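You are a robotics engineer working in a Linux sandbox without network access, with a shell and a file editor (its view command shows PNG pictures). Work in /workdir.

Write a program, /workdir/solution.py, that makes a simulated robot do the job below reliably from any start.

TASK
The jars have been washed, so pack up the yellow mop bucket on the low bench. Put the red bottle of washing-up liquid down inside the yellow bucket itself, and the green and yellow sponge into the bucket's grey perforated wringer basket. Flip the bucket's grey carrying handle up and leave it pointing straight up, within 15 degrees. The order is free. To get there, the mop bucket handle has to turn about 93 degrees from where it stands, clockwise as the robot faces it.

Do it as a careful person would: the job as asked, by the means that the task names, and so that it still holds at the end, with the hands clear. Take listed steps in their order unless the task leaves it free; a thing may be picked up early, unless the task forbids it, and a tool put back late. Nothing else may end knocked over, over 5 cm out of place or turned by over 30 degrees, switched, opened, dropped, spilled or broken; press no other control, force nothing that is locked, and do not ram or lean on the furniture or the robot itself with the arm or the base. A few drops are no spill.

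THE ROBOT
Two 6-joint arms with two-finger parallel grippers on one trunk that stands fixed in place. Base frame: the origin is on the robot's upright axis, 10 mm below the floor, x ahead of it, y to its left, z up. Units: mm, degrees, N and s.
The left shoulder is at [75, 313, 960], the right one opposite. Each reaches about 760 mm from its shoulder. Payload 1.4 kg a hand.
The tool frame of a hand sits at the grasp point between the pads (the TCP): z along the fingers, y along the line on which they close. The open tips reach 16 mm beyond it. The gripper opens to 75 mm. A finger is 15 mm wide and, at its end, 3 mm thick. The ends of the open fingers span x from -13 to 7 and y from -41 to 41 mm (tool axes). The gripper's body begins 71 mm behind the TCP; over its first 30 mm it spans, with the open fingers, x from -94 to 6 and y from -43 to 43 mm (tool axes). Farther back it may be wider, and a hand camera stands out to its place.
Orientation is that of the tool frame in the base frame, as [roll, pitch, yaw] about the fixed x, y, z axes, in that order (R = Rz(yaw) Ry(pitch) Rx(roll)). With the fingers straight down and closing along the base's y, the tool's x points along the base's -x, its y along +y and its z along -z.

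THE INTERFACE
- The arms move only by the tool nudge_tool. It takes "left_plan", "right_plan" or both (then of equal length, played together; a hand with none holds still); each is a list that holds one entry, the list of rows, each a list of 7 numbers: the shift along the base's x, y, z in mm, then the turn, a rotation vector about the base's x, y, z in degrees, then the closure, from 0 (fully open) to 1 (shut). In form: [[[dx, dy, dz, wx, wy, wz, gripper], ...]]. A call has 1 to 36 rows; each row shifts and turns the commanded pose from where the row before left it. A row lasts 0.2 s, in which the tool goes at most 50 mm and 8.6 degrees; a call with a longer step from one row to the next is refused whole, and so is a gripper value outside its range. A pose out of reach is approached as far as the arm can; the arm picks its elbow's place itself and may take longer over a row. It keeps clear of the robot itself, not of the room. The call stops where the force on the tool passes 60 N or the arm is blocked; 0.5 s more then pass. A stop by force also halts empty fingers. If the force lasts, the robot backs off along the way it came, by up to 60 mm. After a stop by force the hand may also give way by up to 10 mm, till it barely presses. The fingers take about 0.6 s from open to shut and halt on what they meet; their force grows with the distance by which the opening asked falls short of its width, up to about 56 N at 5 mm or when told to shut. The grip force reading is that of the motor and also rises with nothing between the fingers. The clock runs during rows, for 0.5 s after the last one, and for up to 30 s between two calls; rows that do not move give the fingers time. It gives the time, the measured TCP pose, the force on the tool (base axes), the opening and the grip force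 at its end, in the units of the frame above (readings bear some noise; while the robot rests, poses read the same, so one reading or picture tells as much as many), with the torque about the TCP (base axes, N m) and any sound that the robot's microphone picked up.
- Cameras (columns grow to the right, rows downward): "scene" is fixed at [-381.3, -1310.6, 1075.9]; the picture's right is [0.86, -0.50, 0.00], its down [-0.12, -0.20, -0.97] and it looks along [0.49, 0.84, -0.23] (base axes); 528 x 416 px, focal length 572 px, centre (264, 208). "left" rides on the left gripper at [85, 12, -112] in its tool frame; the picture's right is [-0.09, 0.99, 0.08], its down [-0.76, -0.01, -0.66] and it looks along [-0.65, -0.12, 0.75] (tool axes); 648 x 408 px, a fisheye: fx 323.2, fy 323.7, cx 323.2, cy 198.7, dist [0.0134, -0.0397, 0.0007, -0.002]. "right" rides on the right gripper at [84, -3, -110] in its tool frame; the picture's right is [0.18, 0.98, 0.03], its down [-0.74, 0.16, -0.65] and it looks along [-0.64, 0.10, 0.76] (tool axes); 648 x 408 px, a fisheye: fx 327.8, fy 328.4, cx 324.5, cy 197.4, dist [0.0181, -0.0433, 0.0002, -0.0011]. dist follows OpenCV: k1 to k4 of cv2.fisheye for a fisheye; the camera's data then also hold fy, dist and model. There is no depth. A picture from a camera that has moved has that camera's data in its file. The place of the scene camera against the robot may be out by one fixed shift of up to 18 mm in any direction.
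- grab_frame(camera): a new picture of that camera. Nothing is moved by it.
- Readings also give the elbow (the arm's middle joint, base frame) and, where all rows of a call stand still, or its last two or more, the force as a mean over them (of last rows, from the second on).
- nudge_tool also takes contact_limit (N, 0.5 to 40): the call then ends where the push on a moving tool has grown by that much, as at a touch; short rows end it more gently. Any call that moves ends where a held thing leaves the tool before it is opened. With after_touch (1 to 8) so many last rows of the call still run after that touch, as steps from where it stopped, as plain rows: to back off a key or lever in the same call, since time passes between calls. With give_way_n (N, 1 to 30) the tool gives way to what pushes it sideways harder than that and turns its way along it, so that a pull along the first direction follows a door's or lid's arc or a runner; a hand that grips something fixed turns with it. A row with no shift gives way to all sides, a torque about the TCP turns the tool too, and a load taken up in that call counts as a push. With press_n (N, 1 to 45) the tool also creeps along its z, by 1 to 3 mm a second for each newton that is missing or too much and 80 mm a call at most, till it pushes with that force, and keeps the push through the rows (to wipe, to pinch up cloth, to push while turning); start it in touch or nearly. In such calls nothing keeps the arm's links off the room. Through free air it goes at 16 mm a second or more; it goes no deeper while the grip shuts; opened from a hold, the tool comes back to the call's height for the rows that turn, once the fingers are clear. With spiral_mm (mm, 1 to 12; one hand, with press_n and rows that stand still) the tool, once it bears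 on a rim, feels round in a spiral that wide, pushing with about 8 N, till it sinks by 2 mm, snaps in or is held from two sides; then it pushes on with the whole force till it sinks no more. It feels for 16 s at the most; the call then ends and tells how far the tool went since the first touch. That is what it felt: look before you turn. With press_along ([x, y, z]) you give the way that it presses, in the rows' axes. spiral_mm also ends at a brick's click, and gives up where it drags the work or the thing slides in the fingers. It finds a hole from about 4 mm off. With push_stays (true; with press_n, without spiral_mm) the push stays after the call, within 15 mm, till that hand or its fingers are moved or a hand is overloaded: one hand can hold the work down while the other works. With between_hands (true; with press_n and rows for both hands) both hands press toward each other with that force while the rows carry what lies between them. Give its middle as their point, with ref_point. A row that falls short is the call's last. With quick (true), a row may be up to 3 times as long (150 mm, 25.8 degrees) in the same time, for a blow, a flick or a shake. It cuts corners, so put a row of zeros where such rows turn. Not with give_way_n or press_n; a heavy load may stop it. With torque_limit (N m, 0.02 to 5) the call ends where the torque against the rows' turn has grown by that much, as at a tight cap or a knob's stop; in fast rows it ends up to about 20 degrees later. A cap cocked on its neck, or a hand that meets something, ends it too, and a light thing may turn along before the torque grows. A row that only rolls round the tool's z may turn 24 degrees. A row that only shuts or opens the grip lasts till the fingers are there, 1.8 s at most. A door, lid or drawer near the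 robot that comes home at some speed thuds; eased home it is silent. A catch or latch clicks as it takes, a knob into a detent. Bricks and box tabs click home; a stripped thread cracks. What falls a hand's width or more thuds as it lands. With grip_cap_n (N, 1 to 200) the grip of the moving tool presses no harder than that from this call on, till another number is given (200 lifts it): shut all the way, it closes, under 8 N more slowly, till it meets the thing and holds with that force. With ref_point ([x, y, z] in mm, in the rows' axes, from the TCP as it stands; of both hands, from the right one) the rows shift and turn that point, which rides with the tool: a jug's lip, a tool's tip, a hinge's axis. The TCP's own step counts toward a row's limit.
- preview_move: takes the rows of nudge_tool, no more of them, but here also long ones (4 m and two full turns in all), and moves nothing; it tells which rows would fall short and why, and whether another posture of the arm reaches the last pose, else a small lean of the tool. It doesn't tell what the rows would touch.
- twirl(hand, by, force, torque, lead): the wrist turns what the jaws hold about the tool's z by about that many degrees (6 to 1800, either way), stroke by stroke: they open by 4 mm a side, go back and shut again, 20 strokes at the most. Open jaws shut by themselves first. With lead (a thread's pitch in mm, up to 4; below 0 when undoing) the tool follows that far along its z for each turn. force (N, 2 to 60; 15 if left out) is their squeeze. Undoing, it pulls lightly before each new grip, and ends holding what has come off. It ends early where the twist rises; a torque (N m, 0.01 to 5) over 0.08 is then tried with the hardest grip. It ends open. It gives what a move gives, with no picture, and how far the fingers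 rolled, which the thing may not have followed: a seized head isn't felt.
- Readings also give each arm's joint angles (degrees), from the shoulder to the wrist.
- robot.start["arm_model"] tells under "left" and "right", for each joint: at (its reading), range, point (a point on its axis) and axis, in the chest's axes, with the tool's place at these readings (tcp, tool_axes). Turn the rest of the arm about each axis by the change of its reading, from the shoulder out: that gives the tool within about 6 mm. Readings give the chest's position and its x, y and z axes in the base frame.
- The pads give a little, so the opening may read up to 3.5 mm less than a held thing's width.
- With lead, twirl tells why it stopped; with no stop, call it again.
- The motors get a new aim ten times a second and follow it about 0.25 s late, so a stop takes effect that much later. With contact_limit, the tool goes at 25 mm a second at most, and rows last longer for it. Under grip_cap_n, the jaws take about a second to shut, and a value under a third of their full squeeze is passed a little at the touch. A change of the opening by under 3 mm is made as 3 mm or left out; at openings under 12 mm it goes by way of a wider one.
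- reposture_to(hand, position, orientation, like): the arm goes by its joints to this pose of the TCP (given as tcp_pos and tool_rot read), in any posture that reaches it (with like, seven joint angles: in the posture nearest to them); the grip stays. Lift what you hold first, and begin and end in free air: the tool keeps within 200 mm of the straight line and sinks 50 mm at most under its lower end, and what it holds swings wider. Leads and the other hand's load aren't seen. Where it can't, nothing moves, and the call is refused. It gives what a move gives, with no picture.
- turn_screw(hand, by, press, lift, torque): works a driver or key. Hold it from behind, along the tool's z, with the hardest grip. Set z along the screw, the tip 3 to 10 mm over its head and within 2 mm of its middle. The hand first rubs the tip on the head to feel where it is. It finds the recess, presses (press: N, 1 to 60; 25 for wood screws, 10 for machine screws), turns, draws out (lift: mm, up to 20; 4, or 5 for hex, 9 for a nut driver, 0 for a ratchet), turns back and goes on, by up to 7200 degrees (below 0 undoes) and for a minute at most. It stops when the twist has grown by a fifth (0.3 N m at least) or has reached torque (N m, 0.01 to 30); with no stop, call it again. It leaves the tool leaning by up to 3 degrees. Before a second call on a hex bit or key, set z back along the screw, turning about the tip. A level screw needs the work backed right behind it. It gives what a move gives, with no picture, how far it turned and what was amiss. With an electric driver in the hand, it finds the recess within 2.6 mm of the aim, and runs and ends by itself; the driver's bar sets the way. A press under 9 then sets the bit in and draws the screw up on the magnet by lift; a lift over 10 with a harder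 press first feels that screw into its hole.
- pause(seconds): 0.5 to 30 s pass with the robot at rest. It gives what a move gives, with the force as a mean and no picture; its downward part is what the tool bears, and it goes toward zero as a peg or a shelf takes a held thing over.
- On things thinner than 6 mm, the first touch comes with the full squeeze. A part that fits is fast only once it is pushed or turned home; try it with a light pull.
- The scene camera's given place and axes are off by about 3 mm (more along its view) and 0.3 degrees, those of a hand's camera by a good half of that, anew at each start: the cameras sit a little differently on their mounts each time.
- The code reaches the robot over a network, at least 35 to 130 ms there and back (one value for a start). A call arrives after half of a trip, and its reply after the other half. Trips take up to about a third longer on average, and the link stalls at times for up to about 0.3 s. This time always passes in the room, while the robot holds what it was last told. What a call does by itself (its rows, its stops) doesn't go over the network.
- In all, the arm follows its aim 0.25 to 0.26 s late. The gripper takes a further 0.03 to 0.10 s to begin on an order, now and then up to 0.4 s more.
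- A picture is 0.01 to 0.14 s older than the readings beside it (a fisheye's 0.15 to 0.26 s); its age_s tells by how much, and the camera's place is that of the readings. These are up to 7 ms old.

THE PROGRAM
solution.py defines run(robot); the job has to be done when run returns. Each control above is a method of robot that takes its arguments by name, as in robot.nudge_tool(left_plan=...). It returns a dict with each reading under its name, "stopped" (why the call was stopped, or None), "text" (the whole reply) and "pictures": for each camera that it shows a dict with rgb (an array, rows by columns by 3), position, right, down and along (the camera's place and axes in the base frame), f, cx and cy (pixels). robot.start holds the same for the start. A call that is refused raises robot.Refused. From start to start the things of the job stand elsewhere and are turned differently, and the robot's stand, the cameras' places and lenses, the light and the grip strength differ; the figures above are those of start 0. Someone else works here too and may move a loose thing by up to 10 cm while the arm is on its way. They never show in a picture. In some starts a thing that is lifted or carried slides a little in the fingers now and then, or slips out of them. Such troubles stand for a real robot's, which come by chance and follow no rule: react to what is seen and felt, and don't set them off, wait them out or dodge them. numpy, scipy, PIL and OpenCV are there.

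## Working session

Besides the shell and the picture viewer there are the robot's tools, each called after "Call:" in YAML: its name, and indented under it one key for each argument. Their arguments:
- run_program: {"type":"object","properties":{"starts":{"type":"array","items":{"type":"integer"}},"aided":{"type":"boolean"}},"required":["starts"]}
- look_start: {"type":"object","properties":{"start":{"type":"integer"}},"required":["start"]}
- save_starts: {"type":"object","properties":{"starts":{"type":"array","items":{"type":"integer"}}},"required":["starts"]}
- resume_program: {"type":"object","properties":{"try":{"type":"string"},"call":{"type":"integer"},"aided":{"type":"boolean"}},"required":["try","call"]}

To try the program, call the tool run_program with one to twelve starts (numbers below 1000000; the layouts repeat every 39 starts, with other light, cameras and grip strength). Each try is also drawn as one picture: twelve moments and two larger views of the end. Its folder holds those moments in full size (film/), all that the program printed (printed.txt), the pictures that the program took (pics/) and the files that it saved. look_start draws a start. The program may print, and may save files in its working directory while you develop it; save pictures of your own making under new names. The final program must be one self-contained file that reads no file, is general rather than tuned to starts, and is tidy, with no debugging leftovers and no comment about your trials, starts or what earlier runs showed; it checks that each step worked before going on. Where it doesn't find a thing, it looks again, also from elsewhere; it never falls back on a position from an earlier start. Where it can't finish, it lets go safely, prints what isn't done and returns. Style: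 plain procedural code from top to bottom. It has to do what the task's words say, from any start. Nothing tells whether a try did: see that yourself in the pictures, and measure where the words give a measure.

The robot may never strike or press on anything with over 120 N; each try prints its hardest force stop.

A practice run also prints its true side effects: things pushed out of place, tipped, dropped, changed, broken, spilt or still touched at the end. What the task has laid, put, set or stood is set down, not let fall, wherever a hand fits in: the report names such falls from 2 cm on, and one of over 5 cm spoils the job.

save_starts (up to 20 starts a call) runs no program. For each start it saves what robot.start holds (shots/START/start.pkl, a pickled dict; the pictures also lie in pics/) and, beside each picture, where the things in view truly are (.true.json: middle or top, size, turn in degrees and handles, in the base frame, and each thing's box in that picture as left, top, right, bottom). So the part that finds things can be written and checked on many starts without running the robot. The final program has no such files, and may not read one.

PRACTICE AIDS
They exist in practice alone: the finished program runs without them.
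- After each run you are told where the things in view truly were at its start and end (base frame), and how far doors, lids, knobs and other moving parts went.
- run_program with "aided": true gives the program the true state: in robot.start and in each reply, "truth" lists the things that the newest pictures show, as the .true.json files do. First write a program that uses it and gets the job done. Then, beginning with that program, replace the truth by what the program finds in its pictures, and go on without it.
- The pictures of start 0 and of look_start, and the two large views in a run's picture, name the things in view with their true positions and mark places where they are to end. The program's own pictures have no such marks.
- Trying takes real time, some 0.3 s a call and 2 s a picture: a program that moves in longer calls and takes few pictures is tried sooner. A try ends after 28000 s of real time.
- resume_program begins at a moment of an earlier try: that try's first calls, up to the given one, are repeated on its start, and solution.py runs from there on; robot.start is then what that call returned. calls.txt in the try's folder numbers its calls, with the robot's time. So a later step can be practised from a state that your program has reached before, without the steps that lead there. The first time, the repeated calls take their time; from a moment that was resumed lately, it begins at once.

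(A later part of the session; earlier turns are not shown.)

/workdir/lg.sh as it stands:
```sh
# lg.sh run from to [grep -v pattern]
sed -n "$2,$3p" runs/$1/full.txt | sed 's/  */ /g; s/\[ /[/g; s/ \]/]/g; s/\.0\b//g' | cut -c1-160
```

```bash
cd /workdir && sed -n 420,490p src/i_steps.py; cat src/a_head.py src/g_move.py
```

```text
def raise_handle(robot, w):
    """Swings the handle up, and tells if it is then seen to stand upright."""
    hand = swing_handle(robot, w) if abs(w['handle']) > 7 else nearest_hand(w['state'][:3])
    views = [inspect(robot, w, hand, w['state'][:3] + 330 * UP, 420), look(robot, w, 'scene')]
    w['handle'] = spot_handle(w, views)[0]
    return abs(w['handle']) <= 7


def free_hands(robot, w):
    """After a mishap: lifts the hands out of the bucket, and puts what is still held back where it came from."""
    if w['holding']:
        with suppress(RuntimeError):
            check_hold(robot, w)
    look(robot, w, 'scene')
    for hand in SIDE:
        with suppress(RuntimeError):  # the trunk can be in the way, and then travel() finds a way round it
            rise(robot, w, hand)
    if w['holding']:
        put_back(robot, w, *w['holding'])


def park(robot, w):
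    for hand in SIDE:
        travel(robot, w, hand, PARK[hand])
    return True


def attempt(robot, w, step, *arguments):
    """Repeats a step till it tells that it is done, unless the same kind of thing keeps going wrong."""
    w['mishaps'] = []
    for _ in range(14):
        try:
            free_hands(robot, w)
            if step(robot, w, *arguments):
                return True
        except (RuntimeError, robot.Refused) as mishap:
            print(f'Mishap: {mishap}')
            w['mishaps'].append(''.join(filter(str.isalpha, str(mishap))))
            if w['mishaps'].count(w['mishaps'][-1]) == 5:
                break
    return False


def run(robot):
    w = {'read': dict(robot.start), 'mount': {}, 'state': np.r_[500, 0, 385, np.zeros(25)], 'cov': first_covariance(),
         'handle': HANDLE_DOWN, 'jar': None, 'bottle': None, 'sponge': None, 'held': pose(), 'holding': None,
         'carrier': {}, 'dropped': None, 'home': np.zeros(3), 'touching': False,
         'left': {'grip': 0.0}, 'right': {'grip': 0.0}}
    views = [make_view(w, camera, picture) for camera, picture in robot.start['pictures'].items()]
    for hand in SIDE:
        reset_arm(robot, w, hand)
    if not find_bucket(robot, w, views):
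        print('Nothing is done: the mop bucket is not to be seen.')
        return
    attempt(robot, w, survey, views)
    w['home'] = w['state'][:3].copy()
    basket_is_far = bucket_pose(w['state'])[:2, 0] @ unit(w['state'][:2]) > 0.2
    done = {}
    for name in ('sponge', 'bottle') if basket_is_far else ('bottle', 'sponge'):
        done[f'putting the {name} in'] = attempt(robot, w, pack, name)
        done[f'setting the {name} down without letting it fall'] = w['dropped'] != name
        attempt(robot, w, push_bucket_back)
    done['raising the handle'] = attempt(robot, w, raise_handle)
    done['pushing the bucket back to its place'] = attempt(robot, w, push_bucket_back)
    done['taking the hands away'] = attempt(robot, w, park)
    undone = [step for step in done if not done[step]]
    print(f'Not done: {", ".join(undone)}.' if undone else 'Done: the bucket is packed and its handle is up.')
"""Packs the mop bucket: bottle into the bucket, sponge into the wringer basket, handle upright.

Lengths are in mm and angles in degrees; a pose is a 4 x 4 matrix. The dict `w` holds all that is known about
the robot and the room. The bucket's frame lies on the bench under its middle, with x toward the basket.
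"""
from contextlib import suppress

import cv2
import numpy as np
from scipy.ndimage import map_coordinates
from scipy.spatial.transform import Rotation

UP = np.array([0.0, 0.0, 1.0])

# The arms. Joints: azimuth, shoulder, elbow, wrist pitch, wrist yaw, roll.
SIDE = {'left': 1.0, 'right': -1.0}
ARM_BASE = {hand: np.array([60.0, 300.0 * side, 960.0]) for hand, side in SIDE.items()}
SHOULDER, UPPER_ARM, FOREARM, WRIST, TOOL_Z, TOOL_X, ELBOW_BEND = 20.0, 264.0, 252.2, 74.0, 166.5, 44.0, 13.76
JOINT_MIN = np.array([-140.0, -80.0, 25.0, -88.0, 10.0, -118.0])
JOINT_MAX = np.array([140.0, 117.9, 170.0, 88.0, 170.0, 118.0])
STIFFNESS = np.array([80.0, 80.0, 80.0, 10.0, 10.0, 10.0])  # N m / rad
FRICTION = np.array([0.15, 0.85, 0.45, 0.4, 0.3, 0.25])  # how far a joint stays behind its order
FLEX = np.array([0, -0.49, 1, -0.51, 0, 0])  # bends a stretched arm's elbow and leaves its hand in place
PARK = {hand: np.array([35.0 * side, -10, 95, 70, 90, 0]) for hand, side in SIDE.items()}
OPEN = 75.0
MOST_DRAWN = 120.0  # how far the bucket may be drawn near for a while

# The bucket: half-axes and heights of its rings.
RIM, FOOT, WALL_TOP = (184.5, 135.8, 261.5), (153.7, 112.7, 4.0), (178.0, 131.4, 258.0)
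BASKET_X, BASKET_RIM, BASKET_FLOOR = 64.5, (107.5, 107.5, 290.5), (64.0, 64.0, 157.0)
HANDLE, HANDLE_BAR, HINGE_Z, HANDLE_DOWN = (194.5, 143.0, 0.0), (8.7, 4.3), 246.0, 93.0

# The bottle's rings from foot to nozzle, and the big jar's radius over its height.
BOTTLE = [(36, 22, 0), (38.5, 23.5, 20), (35, 23, 90), (38, 24.5, 112), (37.5, 24, 130), (26, 19, 153), (11, 11, 193),
          (15.4, 15.4, 193), (15.4, 15.4, 210), (8, 8, 225)]
JAR = [0, 80, 170, 240, 300, 345, 385, 420, 444], [115, 150, 175, 182, 172, 148, 152, 145, 122]
CAP, NOZZLE = 90.0, 116.0  # the heights over the bottle's middle at which the fingers hold its cap or its nozzle
LABEL = 0.25  # the share of red in the bottle's label
RELEASE = {'bottle': 44.0, 'sponge': 74.0}  # openings that let go

# The colour maps in which the loose things show, each with the least value and the least contrast.
SHADES = {'bottle': [('bottle', 0.3, 0.2), ('bottle', 0.45, 0.17)],
          'sponge': [('sponge', 0.1, 0.07), ('sponge', 0.22, 0.09), ('yellow', 0.4, 0.35)]}

# The ways in which they can rest: how far they are tipped, and the heights of their middle and their coloured part.
RESTS = {'bottle': [((0, 0, 0), 112, 150), ((90, 0, 0), 25, 25)],
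         'sponge': [((0, 0, 0), 16, 30), ((90, 0, 0), 30, 30), ((180, 0, 0), 15, 20), ((0, 90, 0), 45, 45)]}


# ---------------------------------------------------------------- poses and kinematics

def unit(v):
    v = np.asarray(v, float)
    return v / (np.linalg.norm(v, axis=-1, keepdims=True) + 1e-12)


def sin(a):
    return np.sin(np.radians(a))


def cos(a):
    return np.cos(np.radians(a))


def atan2(y, x):
    return np.degrees(np.arctan2(y, x))


def tilt_of(axis):
    return atan2(np.hypot(axis[..., 0], axis[..., 1]), axis[..., 2])


def vec(x, y, z):
    return np.stack(np.broadcast_arrays(x, y, z), -1).astype(float)


def pose(axes=np.eye(3), place=(0, 0, 0)):
    place = np.asarray(place, float)
    T = np.zeros(np.broadcast_shapes(axes.shape[:-2], place.shape[:-1]) + (4, 4))
    T[..., :3, :3], T[..., :3, 3], T[..., 3, 3] = axes, place, 1
    return T


def shift(place):
    return pose(place=place)


BACK = shift([0, 0, -50])  # from a grasp to where the fingers are clear


def turn(rotvec):
    rotvec = np.array(rotvec, float)
    axes = Rotation.from_rotvec(rotvec.reshape(-1, 3), degrees=True).as_matrix()
    return pose(axes.reshape(rotvec.shape + (3,)))


def turn_between(A, B):
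    return Rotation.from_matrix(B[..., :3, :3] @ np.swapaxes(A[..., :3, :3], -1, -2)).as_rotvec(degrees=True)


def inv(T):
    axes = np.swapaxes(T[..., :3, :3], -1, -2)
    return pose(axes, -(axes @ T[..., :3, 3:])[..., 0])


def carry(T, points):
    """Points (n x 3) given in the frame T, in the frame that T is given in."""
    return points @ np.swapaxes(T[..., :3, :3], -1, -2) + T[..., None, :3, 3]


def arm_shape(hand, q):
    """The tool's pose, and the elbow, the wrist's two joints and its motor."""
    out, across = vec(cos(q[..., 0]), sin(q[..., 0]), 0), vec(-sin(q[..., 0]), cos(q[..., 0]), 0)
    shoulder, elbow, pitch, yaw, roll = (q[..., i:i + 1] for i in range(1, 6))
    upper, fore, link, x0 = (sin(a) * out + cos(a) * UP for a in (
        shoulder, shoulder + elbow - ELBOW_BEND, shoulder + elbow + pitch, shoulder + elbow + pitch + 90))
    at_elbow = ARM_BASE[hand] + SHOULDER * out + UPPER_ARM * upper
    at_pitch = at_elbow + FOREARM * fore
    at_yaw = at_pitch + WRIST * link
    z = sin(yaw) * link + cos(yaw) * across
    x = cos(roll) * x0 + sin(roll) * np.cross(z, x0)
    tool = pose(np.stack([x, np.cross(z, x), z], -1), at_yaw + TOOL_Z * z + TOOL_X * x)
    return tool, (at_elbow, at_pitch, at_yaw, at_yaw - 58 * x0)


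def arm_joints(hand, T):
    """Joint angles for a tool pose. Beyond reach the elbow's angle goes on falling, below its range."""
    x, z = T[..., :3, 0], T[..., :3, 2]
    wrist = T[..., :3, 3] - TOOL_Z * z - TOOL_X * x - ARM_BASE[hand]
    azimuth = atan2(wrist[..., 1], wrist[..., 0])
    out, across = vec(cos(azimuth), sin(azimuth), 0), vec(-sin(azimuth), cos(azimuth), 0)
    yaw = np.degrees(np.arccos(np.clip((z * across).sum(-1), -1, 1)))
    link = atan2((z * out).sum(-1), z[..., 2]) % 360
    r, h = (wrist * out).sum(-1) - SHOULDER - WRIST * sin(link), wrist[..., 2] - WRIST * cos(link)
    c = (r * r + h * h - UPPER_ARM ** 2 - FOREARM ** 2) / (2 * UPPER_ARM * FOREARM)
    bend = np.degrees(np.arccos(np.clip(c, -1, 1)))
    shoulder = atan2(r, h) - atan2(FOREARM * sin(bend), UPPER_ARM + FOREARM * cos(bend))
    x0 = vec(cos(link) * cos(azimuth), cos(link) * sin(azimuth), -sin(link))
    roll = atan2((x * np.cross(z, x0)).sum(-1), (x * x0).sum(-1))
    elbow = bend + ELBOW_BEND
    return np.stack([azimuth, shoulder, elbow - 100 * np.maximum(c - 1, 0), link - shoulder - elbow, yaw, roll], -1)


# ---------------------------------------------------------------- moving an arm
# A step that goes wrong raises RuntimeError; attempt() then frees the hand, looks again and has another go.

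def grab(robot, w, camera):
    return make_view(w, camera, robot.grab_frame(camera=camera)['pictures'][camera])


def look(robot, w, camera):
    """A new picture. It also updates the filter, and finds the bucket again if that has been moved. Unless a hand
    may have done that, the bucket now belongs where it is."""
    view, before = grab(robot, w, camera), w['state'][:3].copy()
    view['tracked'] = track_bucket(w, view)
    if view['tracked'] is False:
        others = [grab(robot, w, name) for name in (SIDE if camera == 'scene' else ['scene'])]
        plainly_gone = camera == 'scene' and view['share'] < 0.3
        if plainly_gone or not any(track_bucket(w, other) for other in others):
            search_bucket(w, [view, *others])
    moved = w['state'][:3] - before
    if np.linalg.norm(moved) > 25 and not w['touching']:
        w['home'] = w['home'] + moved
    return view


def within_limits(q):
    return np.clip(q + FLEX * np.clip(JOINT_MIN[2] - q[..., 2:3], 0, JOINT_MIN[2] - ELBOW_BEND), JOINT_MIN, JOINT_MAX)


def sag(w, hand, q):
    """The degrees by which the joints give for each newton that the held thing weighs."""
    heights = (arm_shape(hand, q[..., None, :] + 0.1 * np.eye(7, 6))[0] @ w['held'])[..., 2, 3] / 1000
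    return np.degrees((heights[..., 6:] - heights[..., :6]) / np.radians(0.1) / STIFFNESS)


def reset_arm(robot, w, hand):
    """Orders an arm to where it is, with its elbow bent the right way, so that its commanded pose is known.
    `goal` is what the joints are meant to read; `lead` and `trim` are added to it against friction."""
    q = np.clip(joints_now(w, hand), JOINT_MIN + 3, JOINT_MAX - 0.5)
    aim, like = arm_shape(hand, q)[0], list(w['read'][hand + '_joint angles'])
    like[1], like[3], like[4] = q[1:4].tolist()
    angles = Rotation.from_matrix(aim[:3, :3]).as_euler('xyz', degrees=True).tolist()
    w[hand].update(aim=read_pose(w, hand), goal=q, lead=np.zeros(6), trim=np.zeros(6), weight=0)
    with suppress(robot.Refused):
        w['read'].update(robot.reposture_to(hand=hand, position=aim[:3, 3].tolist(), orientation=angles, like=like))
        w[hand]['aim'] = aim


def send(robot, w, hand, aims):
    """Plays commanded poses as rows."""
    arm, read = w[hand], w['read']
    aims = np.array([arm['aim'], *aims])
    rows = np.c_[np.diff(aims[:, :3, 3], axis=0), turn_between(aims[:-1], aims[1:]), [arm['grip']] * (len(aims) - 1)]
    for i in range(0, len(rows), 36):
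        read.update(robot.nudge_tool(**{hand + '_plan': [rows[i:i + 36].tolist()]}))
        arm['aim'] = aims[min(i + 36, len(rows))]
        if read['stopped'] or 'out of reach' in read['text']:
            why = read['stopped'] or 'a pose is out of reach'
            reset_arm(robot, w, hand)
            raise RuntimeError(why)


def follow(robot, w, hand, goals, speed, weight=None):
    """Takes the joints through these readings, easing in and out, with orders that allow for friction and load."""
    arm = w[hand]
    if w['read'][hand + '_joint angles'][3] < ELBOW_BEND + 2:
        reset_arm(robot, w, hand)
    orders = [arm_joints(hand, arm['aim'])]
    fine = np.vstack([np.linspace(a, b, 13)[1:] for a, b in zip([arm['goal'], *goals], goals)])
    for q, load in zip(fine, np.linspace(arm['weight'], arm['weight'] if weight is None else weight, len(fine))):
        step = q - arm['goal']
        arm.update(lead=np.clip(arm['lead'] + 2 * step, -FRICTION, FRICTION), goal=q, weight=load,
                   trim=arm['trim'] * np.exp(-abs(step).max() / 4))
        orders.append(q + arm['lead'] + arm['trim'] - (load * sag(w, hand, q) if load else 0))
    orders = within_limits(np.array(orders))
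    poses = arm_shape(hand, orders)[0]
    steps = np.max([np.linalg.norm(np.diff(poses[:, :3, 3], axis=0), axis=1), 5 * abs(np.diff(orders, axis=0)).max(1),
                    5 * np.linalg.norm(turn_between(poses[:-1], poses[1:]), axis=1)], axis=0)
    way = np.r_[0, np.cumsum(steps + 1e-6)]
    eased = way[-1] * (1 - cos(np.linspace(0, 180, int(8 * way[-1] / speed) + 3)[1:])) / 2
    send(robot, w, hand, arm_shape(hand, np.column_stack([np.interp(eased, way, joint) for joint in orders.T]))[0])


def reachable(w, hand, T):
    """The joint readings for a pose, or as near to it as the arm reaches."""
    return within_limits(joints_for(w, hand, T)[0])


def slide(robot, w, hand, T, speed=90, weight=None):
    """Moves the tool straight to a pose."""
    start, s = true_pose(w['state'], hand, w[hand]['goal']), np.linspace(0, 1, 9)[1:, None]
    line = pose((turn(s * turn_between(start, T)) @ start)[:, :3, :3], start[:3, 3] + s * (T - start)[:3, 3])
    follow(robot, w, hand, reachable(w, hand, line), speed, weight)


def lag(w, hand):
    """How far the tool is from where it was sent."""
    return (read_pose(w, hand) - arm_shape(hand, w[hand]['goal'])[0])[:3, 3]


def settle(robot, w, hand):
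    """Trims the orders till the tool is where it was sent, and tells if it got there. A heavy thing in the hand
    is first weighed, by how the joints give."""
    arm = w[hand]
    for go in range(3 + bool(arm['weight'])):
        miss, weight = joints_now(w, hand) - arm['goal'], arm['weight']
        if not 2.5 < np.linalg.norm(lag(w, hand)) < 45:
            break
        if weight and go == 0:
            give = sag(w, hand, arm['goal']) / FRICTION
            weight = np.clip(weight + miss / FRICTION @ give / (give @ give), 1, 15)
        else:
            stretched = arm['goal'][2] < JOINT_MIN[2] + 8
            arm['trim'] = np.clip(arm['trim'] - miss + stretched * miss[2] * FLEX, -2.5, 2.5)
        follow(robot, w, hand, [arm['goal']], 60, weight)
    return np.linalg.norm(lag(w, hand)) < 12


def relax(robot, w, hand, weight=None):
    """Orders the arm to where it is, so that it no longer presses on anything."""
    w[hand]['trim'] = np.zeros(6)
    follow(robot, w, hand, [joints_now(w, hand)], 60, weight)


def move_in(robot, w, hand, T):
    """Slides to a pose with little room round it, and makes sure that the hand gets there."""
    slide(robot, w, hand, T)
    if not settle(robot, w, hand):
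        relax(robot, w, hand)
        raise RuntimeError('the hand is caught on something')


def set_grip(robot, w, hand, width):
    """Orders an opening. A soft thing that gives way can be reported as lost, so the readings have to tell."""
    if w[hand]['grip'] != 1 - width / OPEN:
        w[hand]['grip'] = 1 - width / OPEN
        with suppress(RuntimeError):
            send(robot, w, hand, [w[hand]['aim']])


def holds(w, hand):
    return w['read'][hand + '_width'] > 8 and w['read'][hand + '_grasp_force'] > 0.8


def check_hold(robot, w):
    """Makes sure that the thing is still held, and gives how far it has newly slid down in the fingers. A narrow
    opening tells that they are left with the bottle's nozzle."""
    hand, name = w['holding']
    if not holds(w, hand):
        w['holding'], w['dropped'] = None, name
        raise RuntimeError(f'the {name} has slipped out')
    if name != 'bottle':
        return 0
    by_nozzle = w['read'][hand + '_width'] < 22
    slid = NOZZLE - inv(w['held'])[2, 3] if by_nozzle else spot_slide(w, grab(robot, w, hand))
    w['held'] = w['held'] @ shift(-slid * UP)
    return slid


def travel(robot, w, hand, goal):
    """Takes the joints to a goal through free air, by a detour if something is in the way. The bottle goes slowly
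    and upright, or it would swivel and work its way out of the fingers."""
    start, width = w[hand]['goal'], w['read'][hand + '_width']
    carried = w['holding'][1] if w['holding'] and w['holding'][0] == hand else None

    def least_gap(T):
        least = room(w, hand, T, width, skip=carried)[1].min(-1)
        if carried:
            points, radii = thing_balls(carried)
            least = np.minimum(least, (gaps(w, carry(T @ w['held'], points), skip=carried) - radii).min(-1))
        return least

    def path(via):
        corners = start, via[:, :6], via[:, 6:], goal
        q = np.concatenate([np.linspace(a, b, 9)[1:] for a, b in zip(corners, corners[1:])])
        if carried == 'bottle':
            T = true_pose(w['state'], hand, q[:-1])
            axis = (T @ w['held'])[..., :3, 2]
            righted = turn(unit(np.cross(axis, UP)) * tilt_of(axis)[..., None]) @ T
            q[:-1] = reachable(w, hand, pose(righted[..., :3, :3], T[..., :3, 3]))
        return q

    def judge(via):
        q = path(via)
        T = true_pose(w['state'], hand, q)
        from_ends = np.linalg.norm((T[:, :, None] - ends)[..., :3, 3], axis=-1)
        least, wanted = least_gap(T), (end_gaps[:, None, None] - 3 + 0.25 * from_ends).min(-1)
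        near, tight = (lack(least, np.minimum(wanted, margin)) for margin in (45, 18))
        near[0] += (carried == 'bottle') * lack(5, tilt_of((T @ w['held'])[..., :3, 2]))
        strides = np.diff(q, axis=0, prepend=np.broadcast_to(start, q[:1].shape)) * [1, 1, 0.8, 0.5, 0.4, 0.25]
        return (near + tight * (5 + tight)).sum((0, 1)) + np.sqrt((strides ** 2).sum((0, 2))), near.max(), tight.max()

    ends = true_pose(w['state'], hand, np.array([start, goal]))
    end_gaps, direct = least_gap(ends), np.linspace(start, goal, 4)[1:3]
    via = direct.reshape(1, 12)
    for leeway, rounds, want in (([25, 55, 45, 45, 25, 30], 60, 1), ([55, 60, 60, 60, 30, 60], 150, 2)):
        if judge(via)[want] > 2:
            bounds = np.clip(direct + np.outer([-1, 1], leeway)[:, None], JOINT_MIN + 5, JOINT_MAX - 5)
            detour = optimise(lambda p: judge(p)[0], *bounds.reshape(2, 12), rounds, 48)[0][None]
            via = min(via, detour, key=lambda p: judge(p)[0])
    if judge(via)[2] > 10:
        raise RuntimeError('the arm has no free way')
    follow(robot, w, hand, path(via)[:, 0], {None: 200, 'sponge': 140, 'bottle': 85}[carried])
```

```bash
cd /workdir && cat src/e_room.py src/h_plan.py
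```

```text
# ---------------------------------------------------------------- room to move

def box_gap(*beyond):
    """The signed distance to a box, from how far a point lies beyond it along each axis."""
    beyond = np.array(np.broadcast_arrays(*beyond))
    return np.sqrt((np.maximum(beyond, 0) ** 2).sum(0)) + np.minimum(beyond.max(0), 0)


def ellipse_gap(x, y, a, b):
    k = np.hypot(x / a, y / b) + 1e-9
    return k * (k - 1) / (np.hypot(x / a ** 2, y / b ** 2) + 1e-11)


def bucket_gap(points):
    """The distance from points in the bucket's frame to the bucket with its basket."""
    x, y, z = np.moveaxis(points, -1, 0)
    wall = ellipse_gap(x, y, *WALL_TOP[:2]) + 0.075 * np.maximum(WALL_TOP[2] - z, 0)
    r = np.hypot(x - BASKET_X, y)
    up_basket = np.clip(0.31 * (r - 63) + 0.95 * (z - 156), 0, 139)
    from_clips = np.minimum(abs(x - BASKET_X), abs(y) + 99 * (x < 0))
    return np.min([box_gap(abs(wall) - 2, z - 270), box_gap(abs(wall - 4) - 6, abs(z - 262) - 8),
                   np.hypot(r - 63 - 0.31 * up_basket, z - 156 - 0.95 * up_basket) - 2,
                   box_gap(r - 63, abs(z - 155) - 2), box_gap(abs(r - 108) - 4, abs(z - 287) - 4),
                   box_gap(abs(r - 118) - 13, from_clips - 25, abs(z - 276) - 14),
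                   box_gap(abs(abs(x) - 190) - 12, abs(y) - 16, abs(z - 250) - 20)], axis=0)


def handle_gap(points):
    """The distance from points in the handle's frame to the handle."""
    x, y, z = np.moveaxis(points, -1, 0)
    return box_gap(abs(ellipse_gap(x, y, *HANDLE[:2])) - HANDLE_BAR[0], y - 8, abs(z) - HANDLE_BAR[1])


def hand_balls(width):
    """The gripper as balls (x, y, z, radius) in the tool's frame. The first 12 are its fingertips."""
    tip = [(4, 2, 13, 2), (-6, 2, 14, 2), (4, 3, 2, 3), (-13, 3, 1, 3), (3, 5, -10, 4), (-19, 4, -11, 4)]
    finger = [(1, 7, -24, 6), (-28, 5, -26, 5), (0, 10, -39, 8), (-42, 6, -42, 6), (-2, 12, -57, 10),
              (-25, 12, -58, 10), (-48, 11, -58, 10), (-68, 9, -58, 8), (-88, 6, -62, 6)]
    fingers = (np.array(tip + finger)[:, None] + [0, width / 2, 0, 0]) * [[1, 1, 1, 1], [1, -1, 1, 1]]
    body = [(x, y, -81, 12) for x in (-6, -27, -48, -69) for y in (-36, -12, 12, 36) if abs(y) > 12 or x in (-6, -69)]
    motor = [(-44, 0, z, 32) for z in (-112, -142, -172)]
    camera = [(x, 0, -128 + x / 12, 7) for x in (0, 20, 40, 60)] + [(88, 0, -118, 22)]
    return np.vstack([fingers.reshape(-1, 4), body, motor, camera])


def arm_balls(hand, q, width):
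    """Centres, measured from the grasp point, and radii of balls that fill the gripper, the wrist and the forearm."""
    tool, (elbow, pitch, yaw, motor) = arm_shape(hand, q)
    balls = hand_balls(width)
    links = [motor, (yaw + pitch) / 2] + [pitch + s * (elbow - pitch) for s in (0, 0.15, 0.3, 0.5, 0.7)]
    centres = np.concatenate([carry(tool, balls[:, :3]), np.stack(links, -2)], -2)
    return centres - tool[..., None, :3, 3], np.r_[balls[:, 3], [38] * len(links)]


def thing_balls(name):
    """Centres and radii of balls that fill a thing, about its middle."""
    if name == 'sponge':
        return vec(*np.meshgrid([-40, -14, 14, 40], [-25, 0, 25], [-10, 10])).reshape(-1, 3), np.full(24, 5)
    body = vec(*np.meshgrid([-14, 14], [0], [-92, -65, -38, -10, 18])).reshape(-1, 3)
    return np.vstack([body, vec(0, 0, [50, 75, 100])]), np.r_[[25] * 10, 25, 17, 15]


def gaps(w, points, angle=None, skip=None):
    """How far points are from the bucket, from its handle, from the bench, and from all else but the thing `skip`:
    the robot's trunk and shoulders, the screens that hang over the back of the bench, the jar and the bottle."""
    local = carry(inv(bucket_pose(w['state'])), points)
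    (x, y, z), height = np.moveaxis(points, -1, 0), local[..., 2]
    others = [box_gap(x - 175, abs(y) - 420, abs(z - 835) - 38) - 15, np.hypot(x, y) - 75,
              box_gap(np.hypot(x - ARM_BASE['left'][0], abs(y) - ARM_BASE['left'][1]) - 55, abs(z - 935) - 65),
              box_gap(590 - np.hypot(x, y), 750 - height)]
    if w['jar'] is not None:
        beside = np.hypot(x - w['jar'][0], y - w['jar'][1]) - np.interp(height, *JAR)
        others.append(box_gap(beside, height - JAR[0][-1]))
    if w['bottle'] is not None and skip != 'bottle':
        x, y, z = np.moveaxis(carry(inv(w['bottle']), points), -1, 0)
        others.append(box_gap(np.hypot(x, y) - np.interp(z, [20, 80], [38, 15]), abs(z) - 113))
    on_handle = carry(inv(handle_frame(w['handle'] if angle is None else angle)), local)
    return np.array([bucket_gap(local), handle_gap(on_handle), height - 3, np.min(others, axis=0)])


def room(w, hand, T, width, angle=None, skip=None):
    """For poses of the tool: the degrees that the joints have to spare, and the gaps of each ball of the arm."""
    q, spare = joints_for(w, hand, T)
    points, radii = arm_balls(hand, q + w['state'][SLOT[hand][:6]], width)
    return spare, gaps(w, points + T[..., None, :3, 3], angle, skip) - radii


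def lack(value, wanted):
    return np.maximum(0, wanted - value)


def optimise(cost, low, high, rounds=60, size=120):
    """Differential evolution within bounds. `cost` takes all candidates at once."""
    random = np.random.default_rng(0)
    crowd = random.uniform(low, high, (8 * size, len(low)))
    costs = cost(crowd)
    crowd, costs = crowd[np.argsort(costs)[:size]], np.sort(costs)[:size]
    for _ in range(rounds):
        leaders = crowd[random.choice(np.argsort(costs)[:size // 6], size)]
        step = leaders - crowd + random.permutation(crowd) - random.permutation(crowd)
        step *= random.uniform(0.3, 0.9, (size, 1)) * (random.random(crowd.shape) < 0.9)
        trial = np.clip(crowd + step, low, high)
        trial_costs = cost(trial)
        better = trial_costs < costs
        crowd[better], costs[better] = trial[better], trial_costs[better]
    return crowd[costs.argmin()], costs.min()


# ---------------------------------------------------------------- choosing poses
# Each planner lets `optimise` judge many candidates p at once, by the reach and the room that they leave.

def bearing(hand, point):
    return atan2(point[..., 1] - ARM_BASE[hand][1], point[..., 0] - ARM_BASE[hand][0])


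def span(hand, point):
    return np.hypot(*(point - ARM_BASE[hand])[:2])


def nearest_hand(point):
    return min(SIDE, key=lambda hand: span(hand, point))


def attitude(heading, lean, slope, roll):
    """A tool that points down, and is then rolled, leant sideways and sloped toward a heading."""
    return (turn(vec(0, 0, heading)) @ turn(vec(0, -slope, 0)) @ turn(vec(lean, 0, 0)) @ turn(vec(0, 0, -roll))
            @ np.diag([-1.0, 1, -1, 1]))


def rising(T, slant, heights):
    """Poses on a way up from T."""
    return shift(np.reshape(heights, (-1, 1, 1)) * vec(slant[:, 0], slant[:, 1], 1)) @ T


def plan_view(w, hand, target, distance, roll=0):
    """Joint readings at which the hand's camera looks down on a point, as steeply as the arm allows."""
    def cost(q):
        T = true_pose(w['state'], hand, q)
        ray = target - (T @ w['mount'][hand])[:, :3, 3]
        hidden = sum(lack(gaps(w, target - (1 - share) * ray)[3], 200 * share) for share in (0.1, 0.2, 0.3))
        astray = np.linalg.norm(unit(ray) - T[:, :3, :3] @ [-sin(22), 0, cos(22)], axis=1)
        too_far = np.linalg.norm(ray, axis=1) - distance
        misses = np.array([30 * astray, too_far / 20, (q[:, 4] - 90) / 8, (q[:, 5] - roll) / 10])
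        cramped = lack(room(w, hand, T, OPEN)[1].min((0, 2)), 50)
        return (misses ** 2).sum(0) + 100 * unit(ray)[:, 2] + hidden + 3 * cramped

    azimuth = np.clip(bearing(hand, target) * SIDE[hand], -35, 90) * SIDE[hand]
    return optimise(cost, [azimuth - 25, -10, 26, -60, 50, -100], [azimuth + 25, 110, 150, 82, 130, 100], 60, 48)[0]


def plan_wipe(w, hand, stroke):
    """The cost and the poses of a wipe in which one open fingertip comes down on the sponge, as near to its
    middle as it reaches, and takes it along by a stroke."""
    top = sponge_top(w)[0][:3, 3]
    toward = unit((ARM_BASE[hand] - top) * [1, 1, 0])
    course = top + np.array([(-28, 0, 70), (-28, 0, 14), (0, 0, -7), (0, 1, -7), (0, 1, 70)]) @ [toward, stroke, UP]

    def judge(p):
        way = (shift(course[:, None] + p[:, 3:4] * toward) @ attitude(bearing(hand, top), *p.T[:3])
               @ shift(vec(-6, np.copysign(39, p[:, 4]), -15)))
        spare, arm = room(w, hand, way, OPEN)
        fault = lack(spare.min(0), 0.8) + lack(arm.min((0, 1, 3)), 20) / 4
        return 10 * fault + p[:, 3] + ((p[:, :3] / [40, 40, 100]) ** 2).sum(1), way

    p, cost = optimise(lambda p: judge(p)[0], [-50, -30, -115, 0, -1], [50, 70, 115, 55, 1])
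    return cost, judge(p[None])[1][:, 0]


def plan_push(w, hand, spot, stroke, on_bucket=True):
    """The cost of a push with the shut fingertips, and the ways up from its beginning and its end."""
    heights = np.array([0, 20, 45, 70, 95, 125])[:, None, None]
    after = dict(w, state=w['state'] + np.r_[on_bucket * stroke, np.zeros(25)])

    def judge(p):
        run_up = ((heights > 0) * p[:, 3:4] + heights * p[:, 4:]) * unit(stroke)
        way = shift(spot + heights * UP - run_up) @ attitude(bearing(hand, spot), *p.T[:3]) @ shift([0, 0, -12])
        spare, arm = room(w, hand, way, 0)
        end_spare, end = room(after, hand, shift(stroke) @ way, 0)
        arm = np.minimum(arm, end)
        arm[3, 0] = np.minimum(arm[3, 0], room(w, hand, shift(stroke / 2) @ way[0], 0)[1][3])
        least = np.minimum(arm[:2, 0, :, 16:].min((0, 2)), arm[:2, 1:].min((0, 1, 3)))
        fault = (lack(least, 10) + lack(np.r_[spare, end_spare].min(0), 1) + lack(arm[3].min((0, 2)), 25) / 3
                 + lack(arm[2, ..., 30:].min((0, 2)), 15) / 6)
        comfort = lack(least, 25) + 0.4 * lack(end[:2, 0, :, 30:].min((0, 2)), 50)
        return 6 * fault + comfort + ((p / [30, 30, 60, 30, 0.3]) ** 2).sum(1), way

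    p, cost = optimise(lambda p: judge(p)[0], [-50, -30, -115, 0, -0.1], [50, 70, 115, 40, 0.5], 60, 54)
    way = judge(p[None])[1][:, 0]
    return cost, way, shift(stroke - 15 * unit(stroke)) @ way


def plan_drag(w, hand, stroke):
    """The cost and the pose of a pinch on the bucket's rim, as near as may be to the point that leads the stroke."""
    bucket = bucket_pose(w['state'])
    x, y, _ = stroke @ bucket[:3, :3]

    def judge(p):
        angle = atan2(y / RIM[1], x / RIM[0]) + p[:, 0]
        heading = atan2(sin(angle) / RIM[1], cos(angle) / RIM[0]) + np.copysign(90, p[:, 1])
        T = bucket @ shift(ring(np.add(RIM, [-4, -4, 9]), angle)) @ attitude(heading, p[:, 2], p[:, 3], 0)
        spare, arm = room(w, hand, shift([[0 * UP], [70 * UP], [stroke], [stroke + 45 * UP]]) @ T, OPEN)
        least = np.minimum(arm[:, :2].min((0, 1, 3)), arm[3].min((0, 2)) - 12)
        return 5 * lack(least, 12) + 5 * lack(spare.min(0), 4) + ((p / [10, 9, 4, 20]) ** 2).sum(1), T

    p, cost = optimise(lambda p: judge(p)[0], [-85, -1, -12, -45], [85, 1, 12, 45], 40, 60)
    return cost, judge(p[None])[1][0]


def bottle_places(w, hand, held, p):
    """Ways out from the bottle standing in the bucket, their cost, and by how much they lack room."""
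    middle = carry(bucket_pose(w['state']), vec(p[:, 0], p[:, 1], 119 + p[:, 3]))
    ahead = inv(held)[..., :3, 2] - inv(held)[..., :3, 0]
    heading = bearing(hand, middle) + p[:, 2] - atan2(ahead[..., 1], ahead[..., 0])
    way = rising(shift(middle) @ turn(vec(0, 0, heading)) @ inv(held), p[:, 4:], [0, 20, 45, 80, 130, 210, 308])
    spare, arm = room(w, hand, way, RELEASE['bottle'], skip='bottle')
    points, radii = thing_balls('bottle')
    bottle = gaps(w, carry(way @ held, points))[:2] - radii
    least = np.minimum(arm[:2].min((0, 1, 3)), bottle.min((0, 1, 3)) - 3)
    fault = lack(least, 9) + lack(spare.min(0), 4) + lack(arm[3].min((0, 2)), 20)
    return way, lack(least, 25) + 5 * fault + 1.5 * p[:, 3] + 5 * (p[:, 4:] ** 2).sum(1), fault + 0.25 * p[:, 3]


def sponge_places(w, hand, held, p):
    """Ways out from the sponge with its low end on the basket's floor, their cost, and by how much they lack room.
    The fingers have to be about level with each other, or the sponge rides out again on the lower one."""
    floor = in_basket(w, 3)
    T = attitude(bearing(hand, floor), p[:, 3], p[:, 4], p[:, 5])
    points, radii = thing_balls('sponge')
    turned = carry(T @ held, points)
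    offset = p[:, :3] - np.c_[turned.mean(1)[:, :2], (turned[..., 2] - radii).min(1)]
    x, y, z = np.moveaxis(turned + offset[:, None], -1, 0)
    way = rising(shift(floor + offset) @ T, p[:, 6:], [0, 15, 42, 63, 85, 115, 165])
    spare, arm = room(w, hand, way, RELEASE['sponge'])
    inside = (BASKET_FLOOR[0] + 0.33 * z - np.hypot(x, y) - radii).min(1)
    entry = (gaps(w, carry(way[2:] @ held, points))[:2] - radii).min((0, 1, 3))
    least = np.minimum(arm[:2].min((0, 1, 3)), np.minimum(inside + 6, entry + 3))
    tilt = np.degrees(np.arcsin(abs(T[:, 2, 1])))
    fault = lack(least, 9) + lack(spare.min(0), 2) + lack(arm[3].min((0, 2)), 20) + 0.3 * lack(20, tilt)
    drift, height = (vec(p[:, 6], p[:, 7], 1) * T[:, :3, 1]).sum(1), z.mean(1)
    comfort = 0.3 * lack(least, 16) + 2 * (p[:, 6:] ** 2).sum(1) + (tilt / 12) ** 2 + (drift / 0.12) ** 2
    fall = 0.6 * p[:, 2] + 0.5 * height + 2 * lack(28, height)
    return way, comfort + fall + 10 * fault, fault + 0.4 * lack(8, p[:, 2]) + 0.3 * lack(45, height)


def bottle_grasps(w, hand, p):
    """Pinches of the standing bottle's cap, and their cost. A deep one leaves the cap the most room to slide, and
    the fingertips go deepest along the bottle's flat sides."""
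    cap = carry(w['bottle'], vec([0], 0, CAP))
    T = shift(cap) @ attitude(bearing(hand, cap) + p[:, 0], 0, p[:, 1], 0) @ shift([5, 0, -3])
    depth = p[:, 2] * (5 + 7 * (T[:, :3, 1] @ w['bottle'][:3, 1]) ** 2)
    return T @ shift(vec(0.1 * depth, 0, depth)), (p[:, 0] / 60) ** 2 + 0.8 * lack(depth, 12)


def sponge_top(w):
    """A level frame on top of the sponge with x along it, and half its length that way."""
    sponge, half = w['sponge'], np.array([45, 30, 15])
    along = int(abs(sponge[2, 0]) > 0.7)
    heading = atan2(sponge[1, along], sponge[0, along])
    return shift(sponge[:3, 3] + abs(sponge[2, :3]) @ half * UP) @ turn(heading * UP), half[along]


def sponge_grasps(w, hand, p):
    """Pinches across the sponge, from either end, and their cost: deep, square and central ones hold best."""
    (end, along, depth, lean, skew, slope), (top, half) = p.T, sponge_top(w)
    T = (top @ turn(vec(0, 0, 180 * (end > 0))) @ shift(vec(along * (half - 17), 0, -depth)) @ turn(vec(lean, 0, 0))
         @ attitude(skew, 0, slope, 0))
    return T, 1.5 * lack(depth, 13) + (lean / 4) ** 2 + (skew / 3) ** 2 + 3 * along ** 2 + (slope / 30) ** 2


GRASPS = {'bottle': (bottle_grasps, [-110, -25, 0], [110, 50, 1]),
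          'sponge': (sponge_grasps, [-1, -1, 11, -12, -10, -45], [1, 1, 17, 12, 10, 55])}
PLACES = {'bottle': (bottle_places, [-140, -75, -130, 0, -0.3, -0.3], [-75, 75, 130, 25, 0.3, 0.3]),
          'sponge': (sponge_places, [-45, -45, 0, -50, -20, -118, -0.6, -0.6], [45, 45, 45, 50, 75, 118, 0.6, 0.6])}


def plan_grasp(w, hand, name):
    """The grasp that best suits both picking a thing up and putting it in, and by how much each lacks room."""
    (grasps, low, high), (places, place_low, place_high) = GRASPS[name], PLACES[name]

    def judge(p):
        T, cost = grasps(w, hand, p[:, :len(low)])
        spare, arm = room(w, hand, np.array([T, T @ BACK, shift(70 * UP) @ T]), OPEN, skip=name)
        fault = (lack(spare.min(0), 2) + lack(arm[2].min((0, 2)), 3) + lack(arm[2, ..., 30:].min((0, 2)), 12)
                 + lack(arm[:2].min((0, 1, 3)), 10) + lack(arm[3].min((0, 2)), 20))
        comfort = (0.1 * lack(arm[[0, 1, 3]].min((0, 1, 3)), 50) + 0.1 * lack(spare.min(0), 15)
                   + 0.6 * lack(arm[3].min((0, 2)), 40)
                   + (0.5 + len(w['mishaps'])) * lack(arm[2, ..., 30:].min((0, 2)), 28))
        way, place_cost, place_fault = places(w, hand, inv(T) @ w[name], p[:, len(low):])
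        turning = (name == 'bottle') * (turn_between(T, way[0])[:, 2] / 36) ** 2
        return cost + 12 * fault + comfort + place_cost + turning, T, fault, place_fault

    found = []
    for quarter in np.ndindex(2, 2):
        bounds = np.array([low + place_low, high + place_high])
        bounds[quarter, [0, 1]] = bounds[:, :2].mean(0)
        found.append(optimise(lambda p: judge(p)[0], *bounds, 7 * bounds.shape[1], 60))
    return [part[0] for part in judge(min(found, key=lambda entry: entry[1])[0][None])[1:]]


def plan_place(w, hand, name):
    """The way out, in the bucket's frame, from where the held thing is best put down, and its lack of room."""
    places, low, high = PLACES[name]
    p, _ = optimise(lambda p: places(w, hand, w['held'], p)[1], low, high, 80, 150)
    way, _, fault = places(w, hand, w['held'], p[None])
    return inv(bucket_pose(w['state'])) @ way[:, 0], fault[0]


def plan_hoist(w, hand, middle):
    """The cost and the poses of a way on which the fallen bottle is hoisted by its cap till it hangs over the spot
    where its middle is to stand; also the pose in which it then hangs. A lying one swivels between the fingers.
    These may come close to the bucket, but must not close on any part of it."""
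    axis, progress, end = w['bottle'][:3, 2], np.linspace(0, 1, 7)[:, None], middle + 131 * UP
    start, lying = w['bottle'][:3, 3] + (CAP - 2) * axis, tilt_of(axis) > 75
    rest = (start - 2 * lying * UP - end) * vec(cos(90 * progress), cos(90 * progress), 1 - sin(90 * progress))
    tilts = (1 - progress) * tilt_of(axis) + progress * 20 * lying
    caps = shift(end + rest) @ turn(atan2(axis[1], axis[0]) * UP) @ turn(vec(0, tilts, 0))

    def judge(p):
        slopes = p[:, 3] + lying * (1 - progress) * (p[:, 2] - p[:, 3])
        way = caps @ attitude(p[:, 0] + progress * p[:, 1], 0, slopes, 0) @ shift(-p[:, 4:] * UP)
        spare, arm = room(w, hand, np.r_[way, way[:1] @ BACK], OPEN, skip='bottle')
        arm[0, ..., :30] += 6
        closing = np.min([room(w, hand, way[0], width)[1][0, :, :12] for width in (20, 34, 48, 62)], axis=(0, 2))
        fault = (lack(spare.min(0), 2) + lack(arm[2].min((0, 2)), 2) + lack(arm[[0, 1, 3]].min((0, 1, 3)), 12)
                 + 2 * lack(closing, 6))
        return 10 * fault + ((p[:, 1:] / [30, 60, 15, 4]) ** 2).sum(1), way

    low, high = [-60, -60, -95, -20, 0], [240, 60, 95, 40, 0] if lying else [300, 60, 95, 62, 9]
    p, cost = optimise(lambda p: judge(p)[0], low, high)
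    return cost, judge(p[None])[1][:, 0], caps[-1, 0] @ turn(p[1] * UP) @ inv(caps[0, 0]) @ w['bottle']


def handle_stroke(w, hand, p, angles):
    """Poses in which the edge of the shut fingers bears on the handle at these angles; also how steeply that edge
    meets it, and the way outward from the bow. p holds the spot on the bow, the tool's attitude and its change."""
    frames, face = bucket_pose(w['state']) @ handle_frame(angles), np.sign(w['handle'])
    spot = carry(frames, ring(np.add(HANDLE, [HANDLE_BAR[0], HANDLE_BAR[0], -face * HANDLE_BAR[1]]), p[:, 0] - 90))
    out = unit(vec(sin(p[:, 0]) / HANDLE[0], -cos(p[:, 0]) / HANDLE[1], 0)) @ np.swapaxes(frames[:, :3, :3], 1, 2)
    lift = face * frames[:, None, :3, 2]
    progress = np.clip(1 - abs(angles) / 75, 0, 1)[:, None, None]
    T = attitude(bearing(hand, spot), *np.moveaxis(p[:, 1:4] + progress * p[:, 4:], -1, 0))
    middles = carry(T, np.array([[7.0, 7, 0], [7, -7, 0], [-17, 5, 0], [-17, -5, 0]]))
    edges = middles - carry(T, np.array([[6.0, 3, 15], [6, -3, 15], [-8, 3, 16], [-8, -3, 16]]))
    normal = np.cross(np.cross(out, lift), edges.mean(2))
    first = (middles * normal[:, :, None]).sum(-1).argmax(-1)[..., None, None]
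    middle, edge = (np.take_along_axis(points, first, 2)[:, :, 0] for points in (middles, edges))
    return shift(spot - middle) @ T, atan2((edge * lift).sum(-1), (edge * out).sum(-1)), out


def plan_handle(w, hand):
    """The cost and the p of the best stroke that wedges under the handle and swings it upright."""
    angles = w['handle'] * np.array([1, 1, 0.8, 0.55, 0.3, 0])

    def cost(p):
        T, ramp, out = handle_stroke(w, hand, p, angles)
        T[0] = shift(30 * out[0]) @ T[0]
        spare, arm = room(w, hand, T, 0, angles[:, None])
        return (abs(ramp[0] - 10 - 0.62 * abs(angles[0])) + lack(30, abs(ramp[-1] - 10)) + 5 * lack(spare.min(0), 5)
                + 2 * lack(np.minimum(arm[0], arm[1] + 3)[..., 16:].min((0, 2)), 12)
                + 2 * lack(arm[2:].min((0, 1, 3)), 30) + ((p / [20, 300, 300, 80, 20, 20, 20]) ** 2).sum(1))

    return optimise(cost, [-62, -70, -30, -115, -50, -50, -50], [62, 70, 80, 115, 50, 50, 50])[::-1]
```

```bash
cd /workdir && ls runs/106_start7952 runs/106_start7952/film; ls runs/106_start7952/pics | tail -40 | tr '\n' ' '; echo; sed -n 140,275p runs/106_start7952/calls.txt | awk '{printf "%s:%s:%s ", $1,$2,substr($4,1,1)}'; cat mk.sh; cat sp.sh; ls
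```

```text
runs/106_start7952:
calls.txt
film
film.png
pics
printed.txt
solution.py

runs/106_start7952/film:
00_0s.png
01_57s.png
02_134s.png
03_173s.png
04_254s.png
05_315s.png
06_395s.png
07_430s.png
08_465s.png
09_502s.png
10_564s.png
11_607s.png
242_scene.json 242_scene.png 243_scene.json 243_scene.png 245_right.json 245_right.png 248_right.json 248_right.png 249_scene.json 249_scene.png 250_scene.json 250_scene.png 256_scene.json 256_scene.png 259_right.json 259_right.png 262_right.json 262_right.png 263_scene.json 263_scene.png 264_scene.json 264_scene.png 273_right.json 273_right.png 274_scene.json 274_scene.png 275_scene.json 275_scene.png 278_left.json 278_left.png 283_left.json 283_left.png 284_scene.json 284_scene.png 293_scene.json 293_scene.png 297_left.json 297_left.png 298_scene.json 298_scene.png 
140:294.6:n 141:295.5:n 142:296.5:n 143:299.2:n 144:302.5:n 145:303.3:n 146:303.3:g 147:303.5:g 148:303.6:g 149:306.9:n 150:306.9:g 151:308.2:n 152:315.0:n 153:315.0:g 154:315.2:g 155:317.6:n 156:325.4:n 157:333.1:n 158:336.5:n 159:343.8:n 160:345.2:n 161:345.2:g 162:345.4:g 163:345.6:g 164:350.9:n 165:350.9:g 166:352.2:n 167:358.7:n 168:358.7:g 169:358.9:g 170:359.0:g 171:361.5:n 172:362.5:n 173:363.6:n 174:364.6:n 175:372.3:n 176:380.1:n 177:382.8:n 178:386.4:n 179:393.3:n 180:394.5:n 181:394.5:g 182:394.7:g 183:394.9:g 184:398.2:n 185:398.3:g 186:399.6:n 187:405.6:n 188:405.7:g 189:405.8:g 190:406.0:g 191:408.5:n 192:409.8:n 193:410.7:n 194:411.7:n 195:413.6:n 196:413.7:g 197:421.6:n 198:422.7:n 199:422.8:g 200:424.0:n 201:429.9:n 202:430.0:g 203:430.1:g 204:430.2:g 205:432.5:n 206:433.6:n 207:434.7:n 208:442.6:n 209:450.3:n 210:453.5:n 211:457.2:n 212:463.8:n 213:465.0:n 214:465.0:g 215:465.2:g 216:465.3:g 217:468.9:n 218:469.0:g 219:470.2:n 220:476.5:n 221:476.5:g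 222:476.6:g 223:476.8:g 224:479.5:n 225:480.4:n 226:481.4:n 227:482.5:n 228:484.5:n 229:484.5:g 230:492.7:n 231:493.8:n 232:493.9:g 233:495.1:n 234:501.3:n 235:501.3:g 236:501.5:g 237:501.6:g 238:504.1:n 239:511.9:n 240:519.6:n 241:523.8:n 242:527.3:n 243:534.6:n 244:535.7:n 245:535.8:g 246:535.9:g 247:536.1:g 248:544.6:n 249:551.4:n 250:551.5:g 251:553.6:n 252:562.7:n 253:564.4:n 254:564.5:g 255:564.6:g 256:565.7:n 257:566.6:n 258:568.8:n 259:571.0:n 260:573.5:n 261:576.9:n 262:578.0:n 263:585.6:n 264:585.6:g 265:595.1:n 266:596.7:n 267:597.9:n 268:597.9:g 269:598.1:g 270:605.8:n 271:606.8:n cat src/*.py $1 dev.py > solution.py
# sp.sh run pattern count : log from first match, brief
n=$(grep -n "$2" runs/$1/full.txt | head -1 | cut -d: -f1); sh lg.sh $1 $n 9999 | sed 's/ B \[.*//; s/ c[0-9]* t[0-9]*\]/]/; s/\. / /g; s/\.\]/]/g' | grep -v -E "${4:-NONE}" | head -$3
b0.pkl
b1.pkl
bviews.pkl
common.py
dev.py
dev_basket.py
dev_drop.py
dev_drop2.py
dev_drop3.py
dev_drop4.py
dev_lift.py
dev_map.py
dev_resume.py
devlib.py
e1.py
e10.py
e2.py
e3.py
e4.py
e5.py
e6.py
e7.py
e8.py
e9.py
ed.py
f1.py
f2.py
f3.py
f4.py
f5.py
f6.py
f7.py
free.pkl
g60.py
g61.py
idx_bottle.pkl
idx_sponge.pkl
kin.py
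lg.sh
lib.py
m.png
mk.sh
mkprobe.py
mont.py
o1.txt
o2.txt
o_new.txt
o_new2.txt
o_new3.txt
o_old.txt
out2.txt
pics
probe.py
probe1.py
probe2.py
probe3.py
probe4.py
probe5.py
probe6.py
runs
shots
show.py
solution.py
sp.sh
sp_states.pkl
src
src_v1
src_v10
src_v11
src_v12
src_v13
src_v14
src_v15
src_v2
src_v3
src_v4
src_v5
src_v6
src_v7
src_v8
src_v9
start0
summ.py
sv
t1.py
t10.py
t100.py
t101.py
t102.pkl
t102.py
t103.pkl
t103.py
t104.py
t105.py
t106.py
t107.py
t108.py
t109.py
t11.py
t110.py
t111.py
t112.py
t113.py
t114.py
t115.py
t116.py
t117.py
t118.py
t119.py
t12.py
t13.py
t14.py
t15.py
t2.py
t20.py
t21.py
t22.py
t23.py
t24.py
t25.py
t26.py
t27.py
t28.py
t29.py
t3.py
t30.py
t31.py
t32.py
t33.py
t34.py
t35.py
t36.py
t37.py
t38.py
t39.py
t4.py
t40.py
t41.py
t42.py
t43.py
t44.py
t45.py
t46.py
t47.py
t48.py
t5.py
t50.py
t51.py
t52.py
t53.py
t54.py
t55.py
t56.py
t57.py
t58.py
t59.py
t6.py
t61.py
t62.py
t63.py
t64.py
t7.py
t70.py
t71.py
t72.py
t73.py
t74.py
t75.py
t76.py
t77.py
t78.py
t79.py
t8.py
t80.py
t81.py
t82.py
t83.py
t84.py
t85.py
t86.py
t87.py
t88.py
t89.py
t9.py
t90.py
t91.py
t92.py
t93.py
t94.py
t95.py
t96.py
t97.py
t98.py
t99.py
t_cap.py
t_cap2.py
t_cap3.py
t_cap4.py
v
v_cmp.png
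vis0.py
x_move.py
x_plan.py
```

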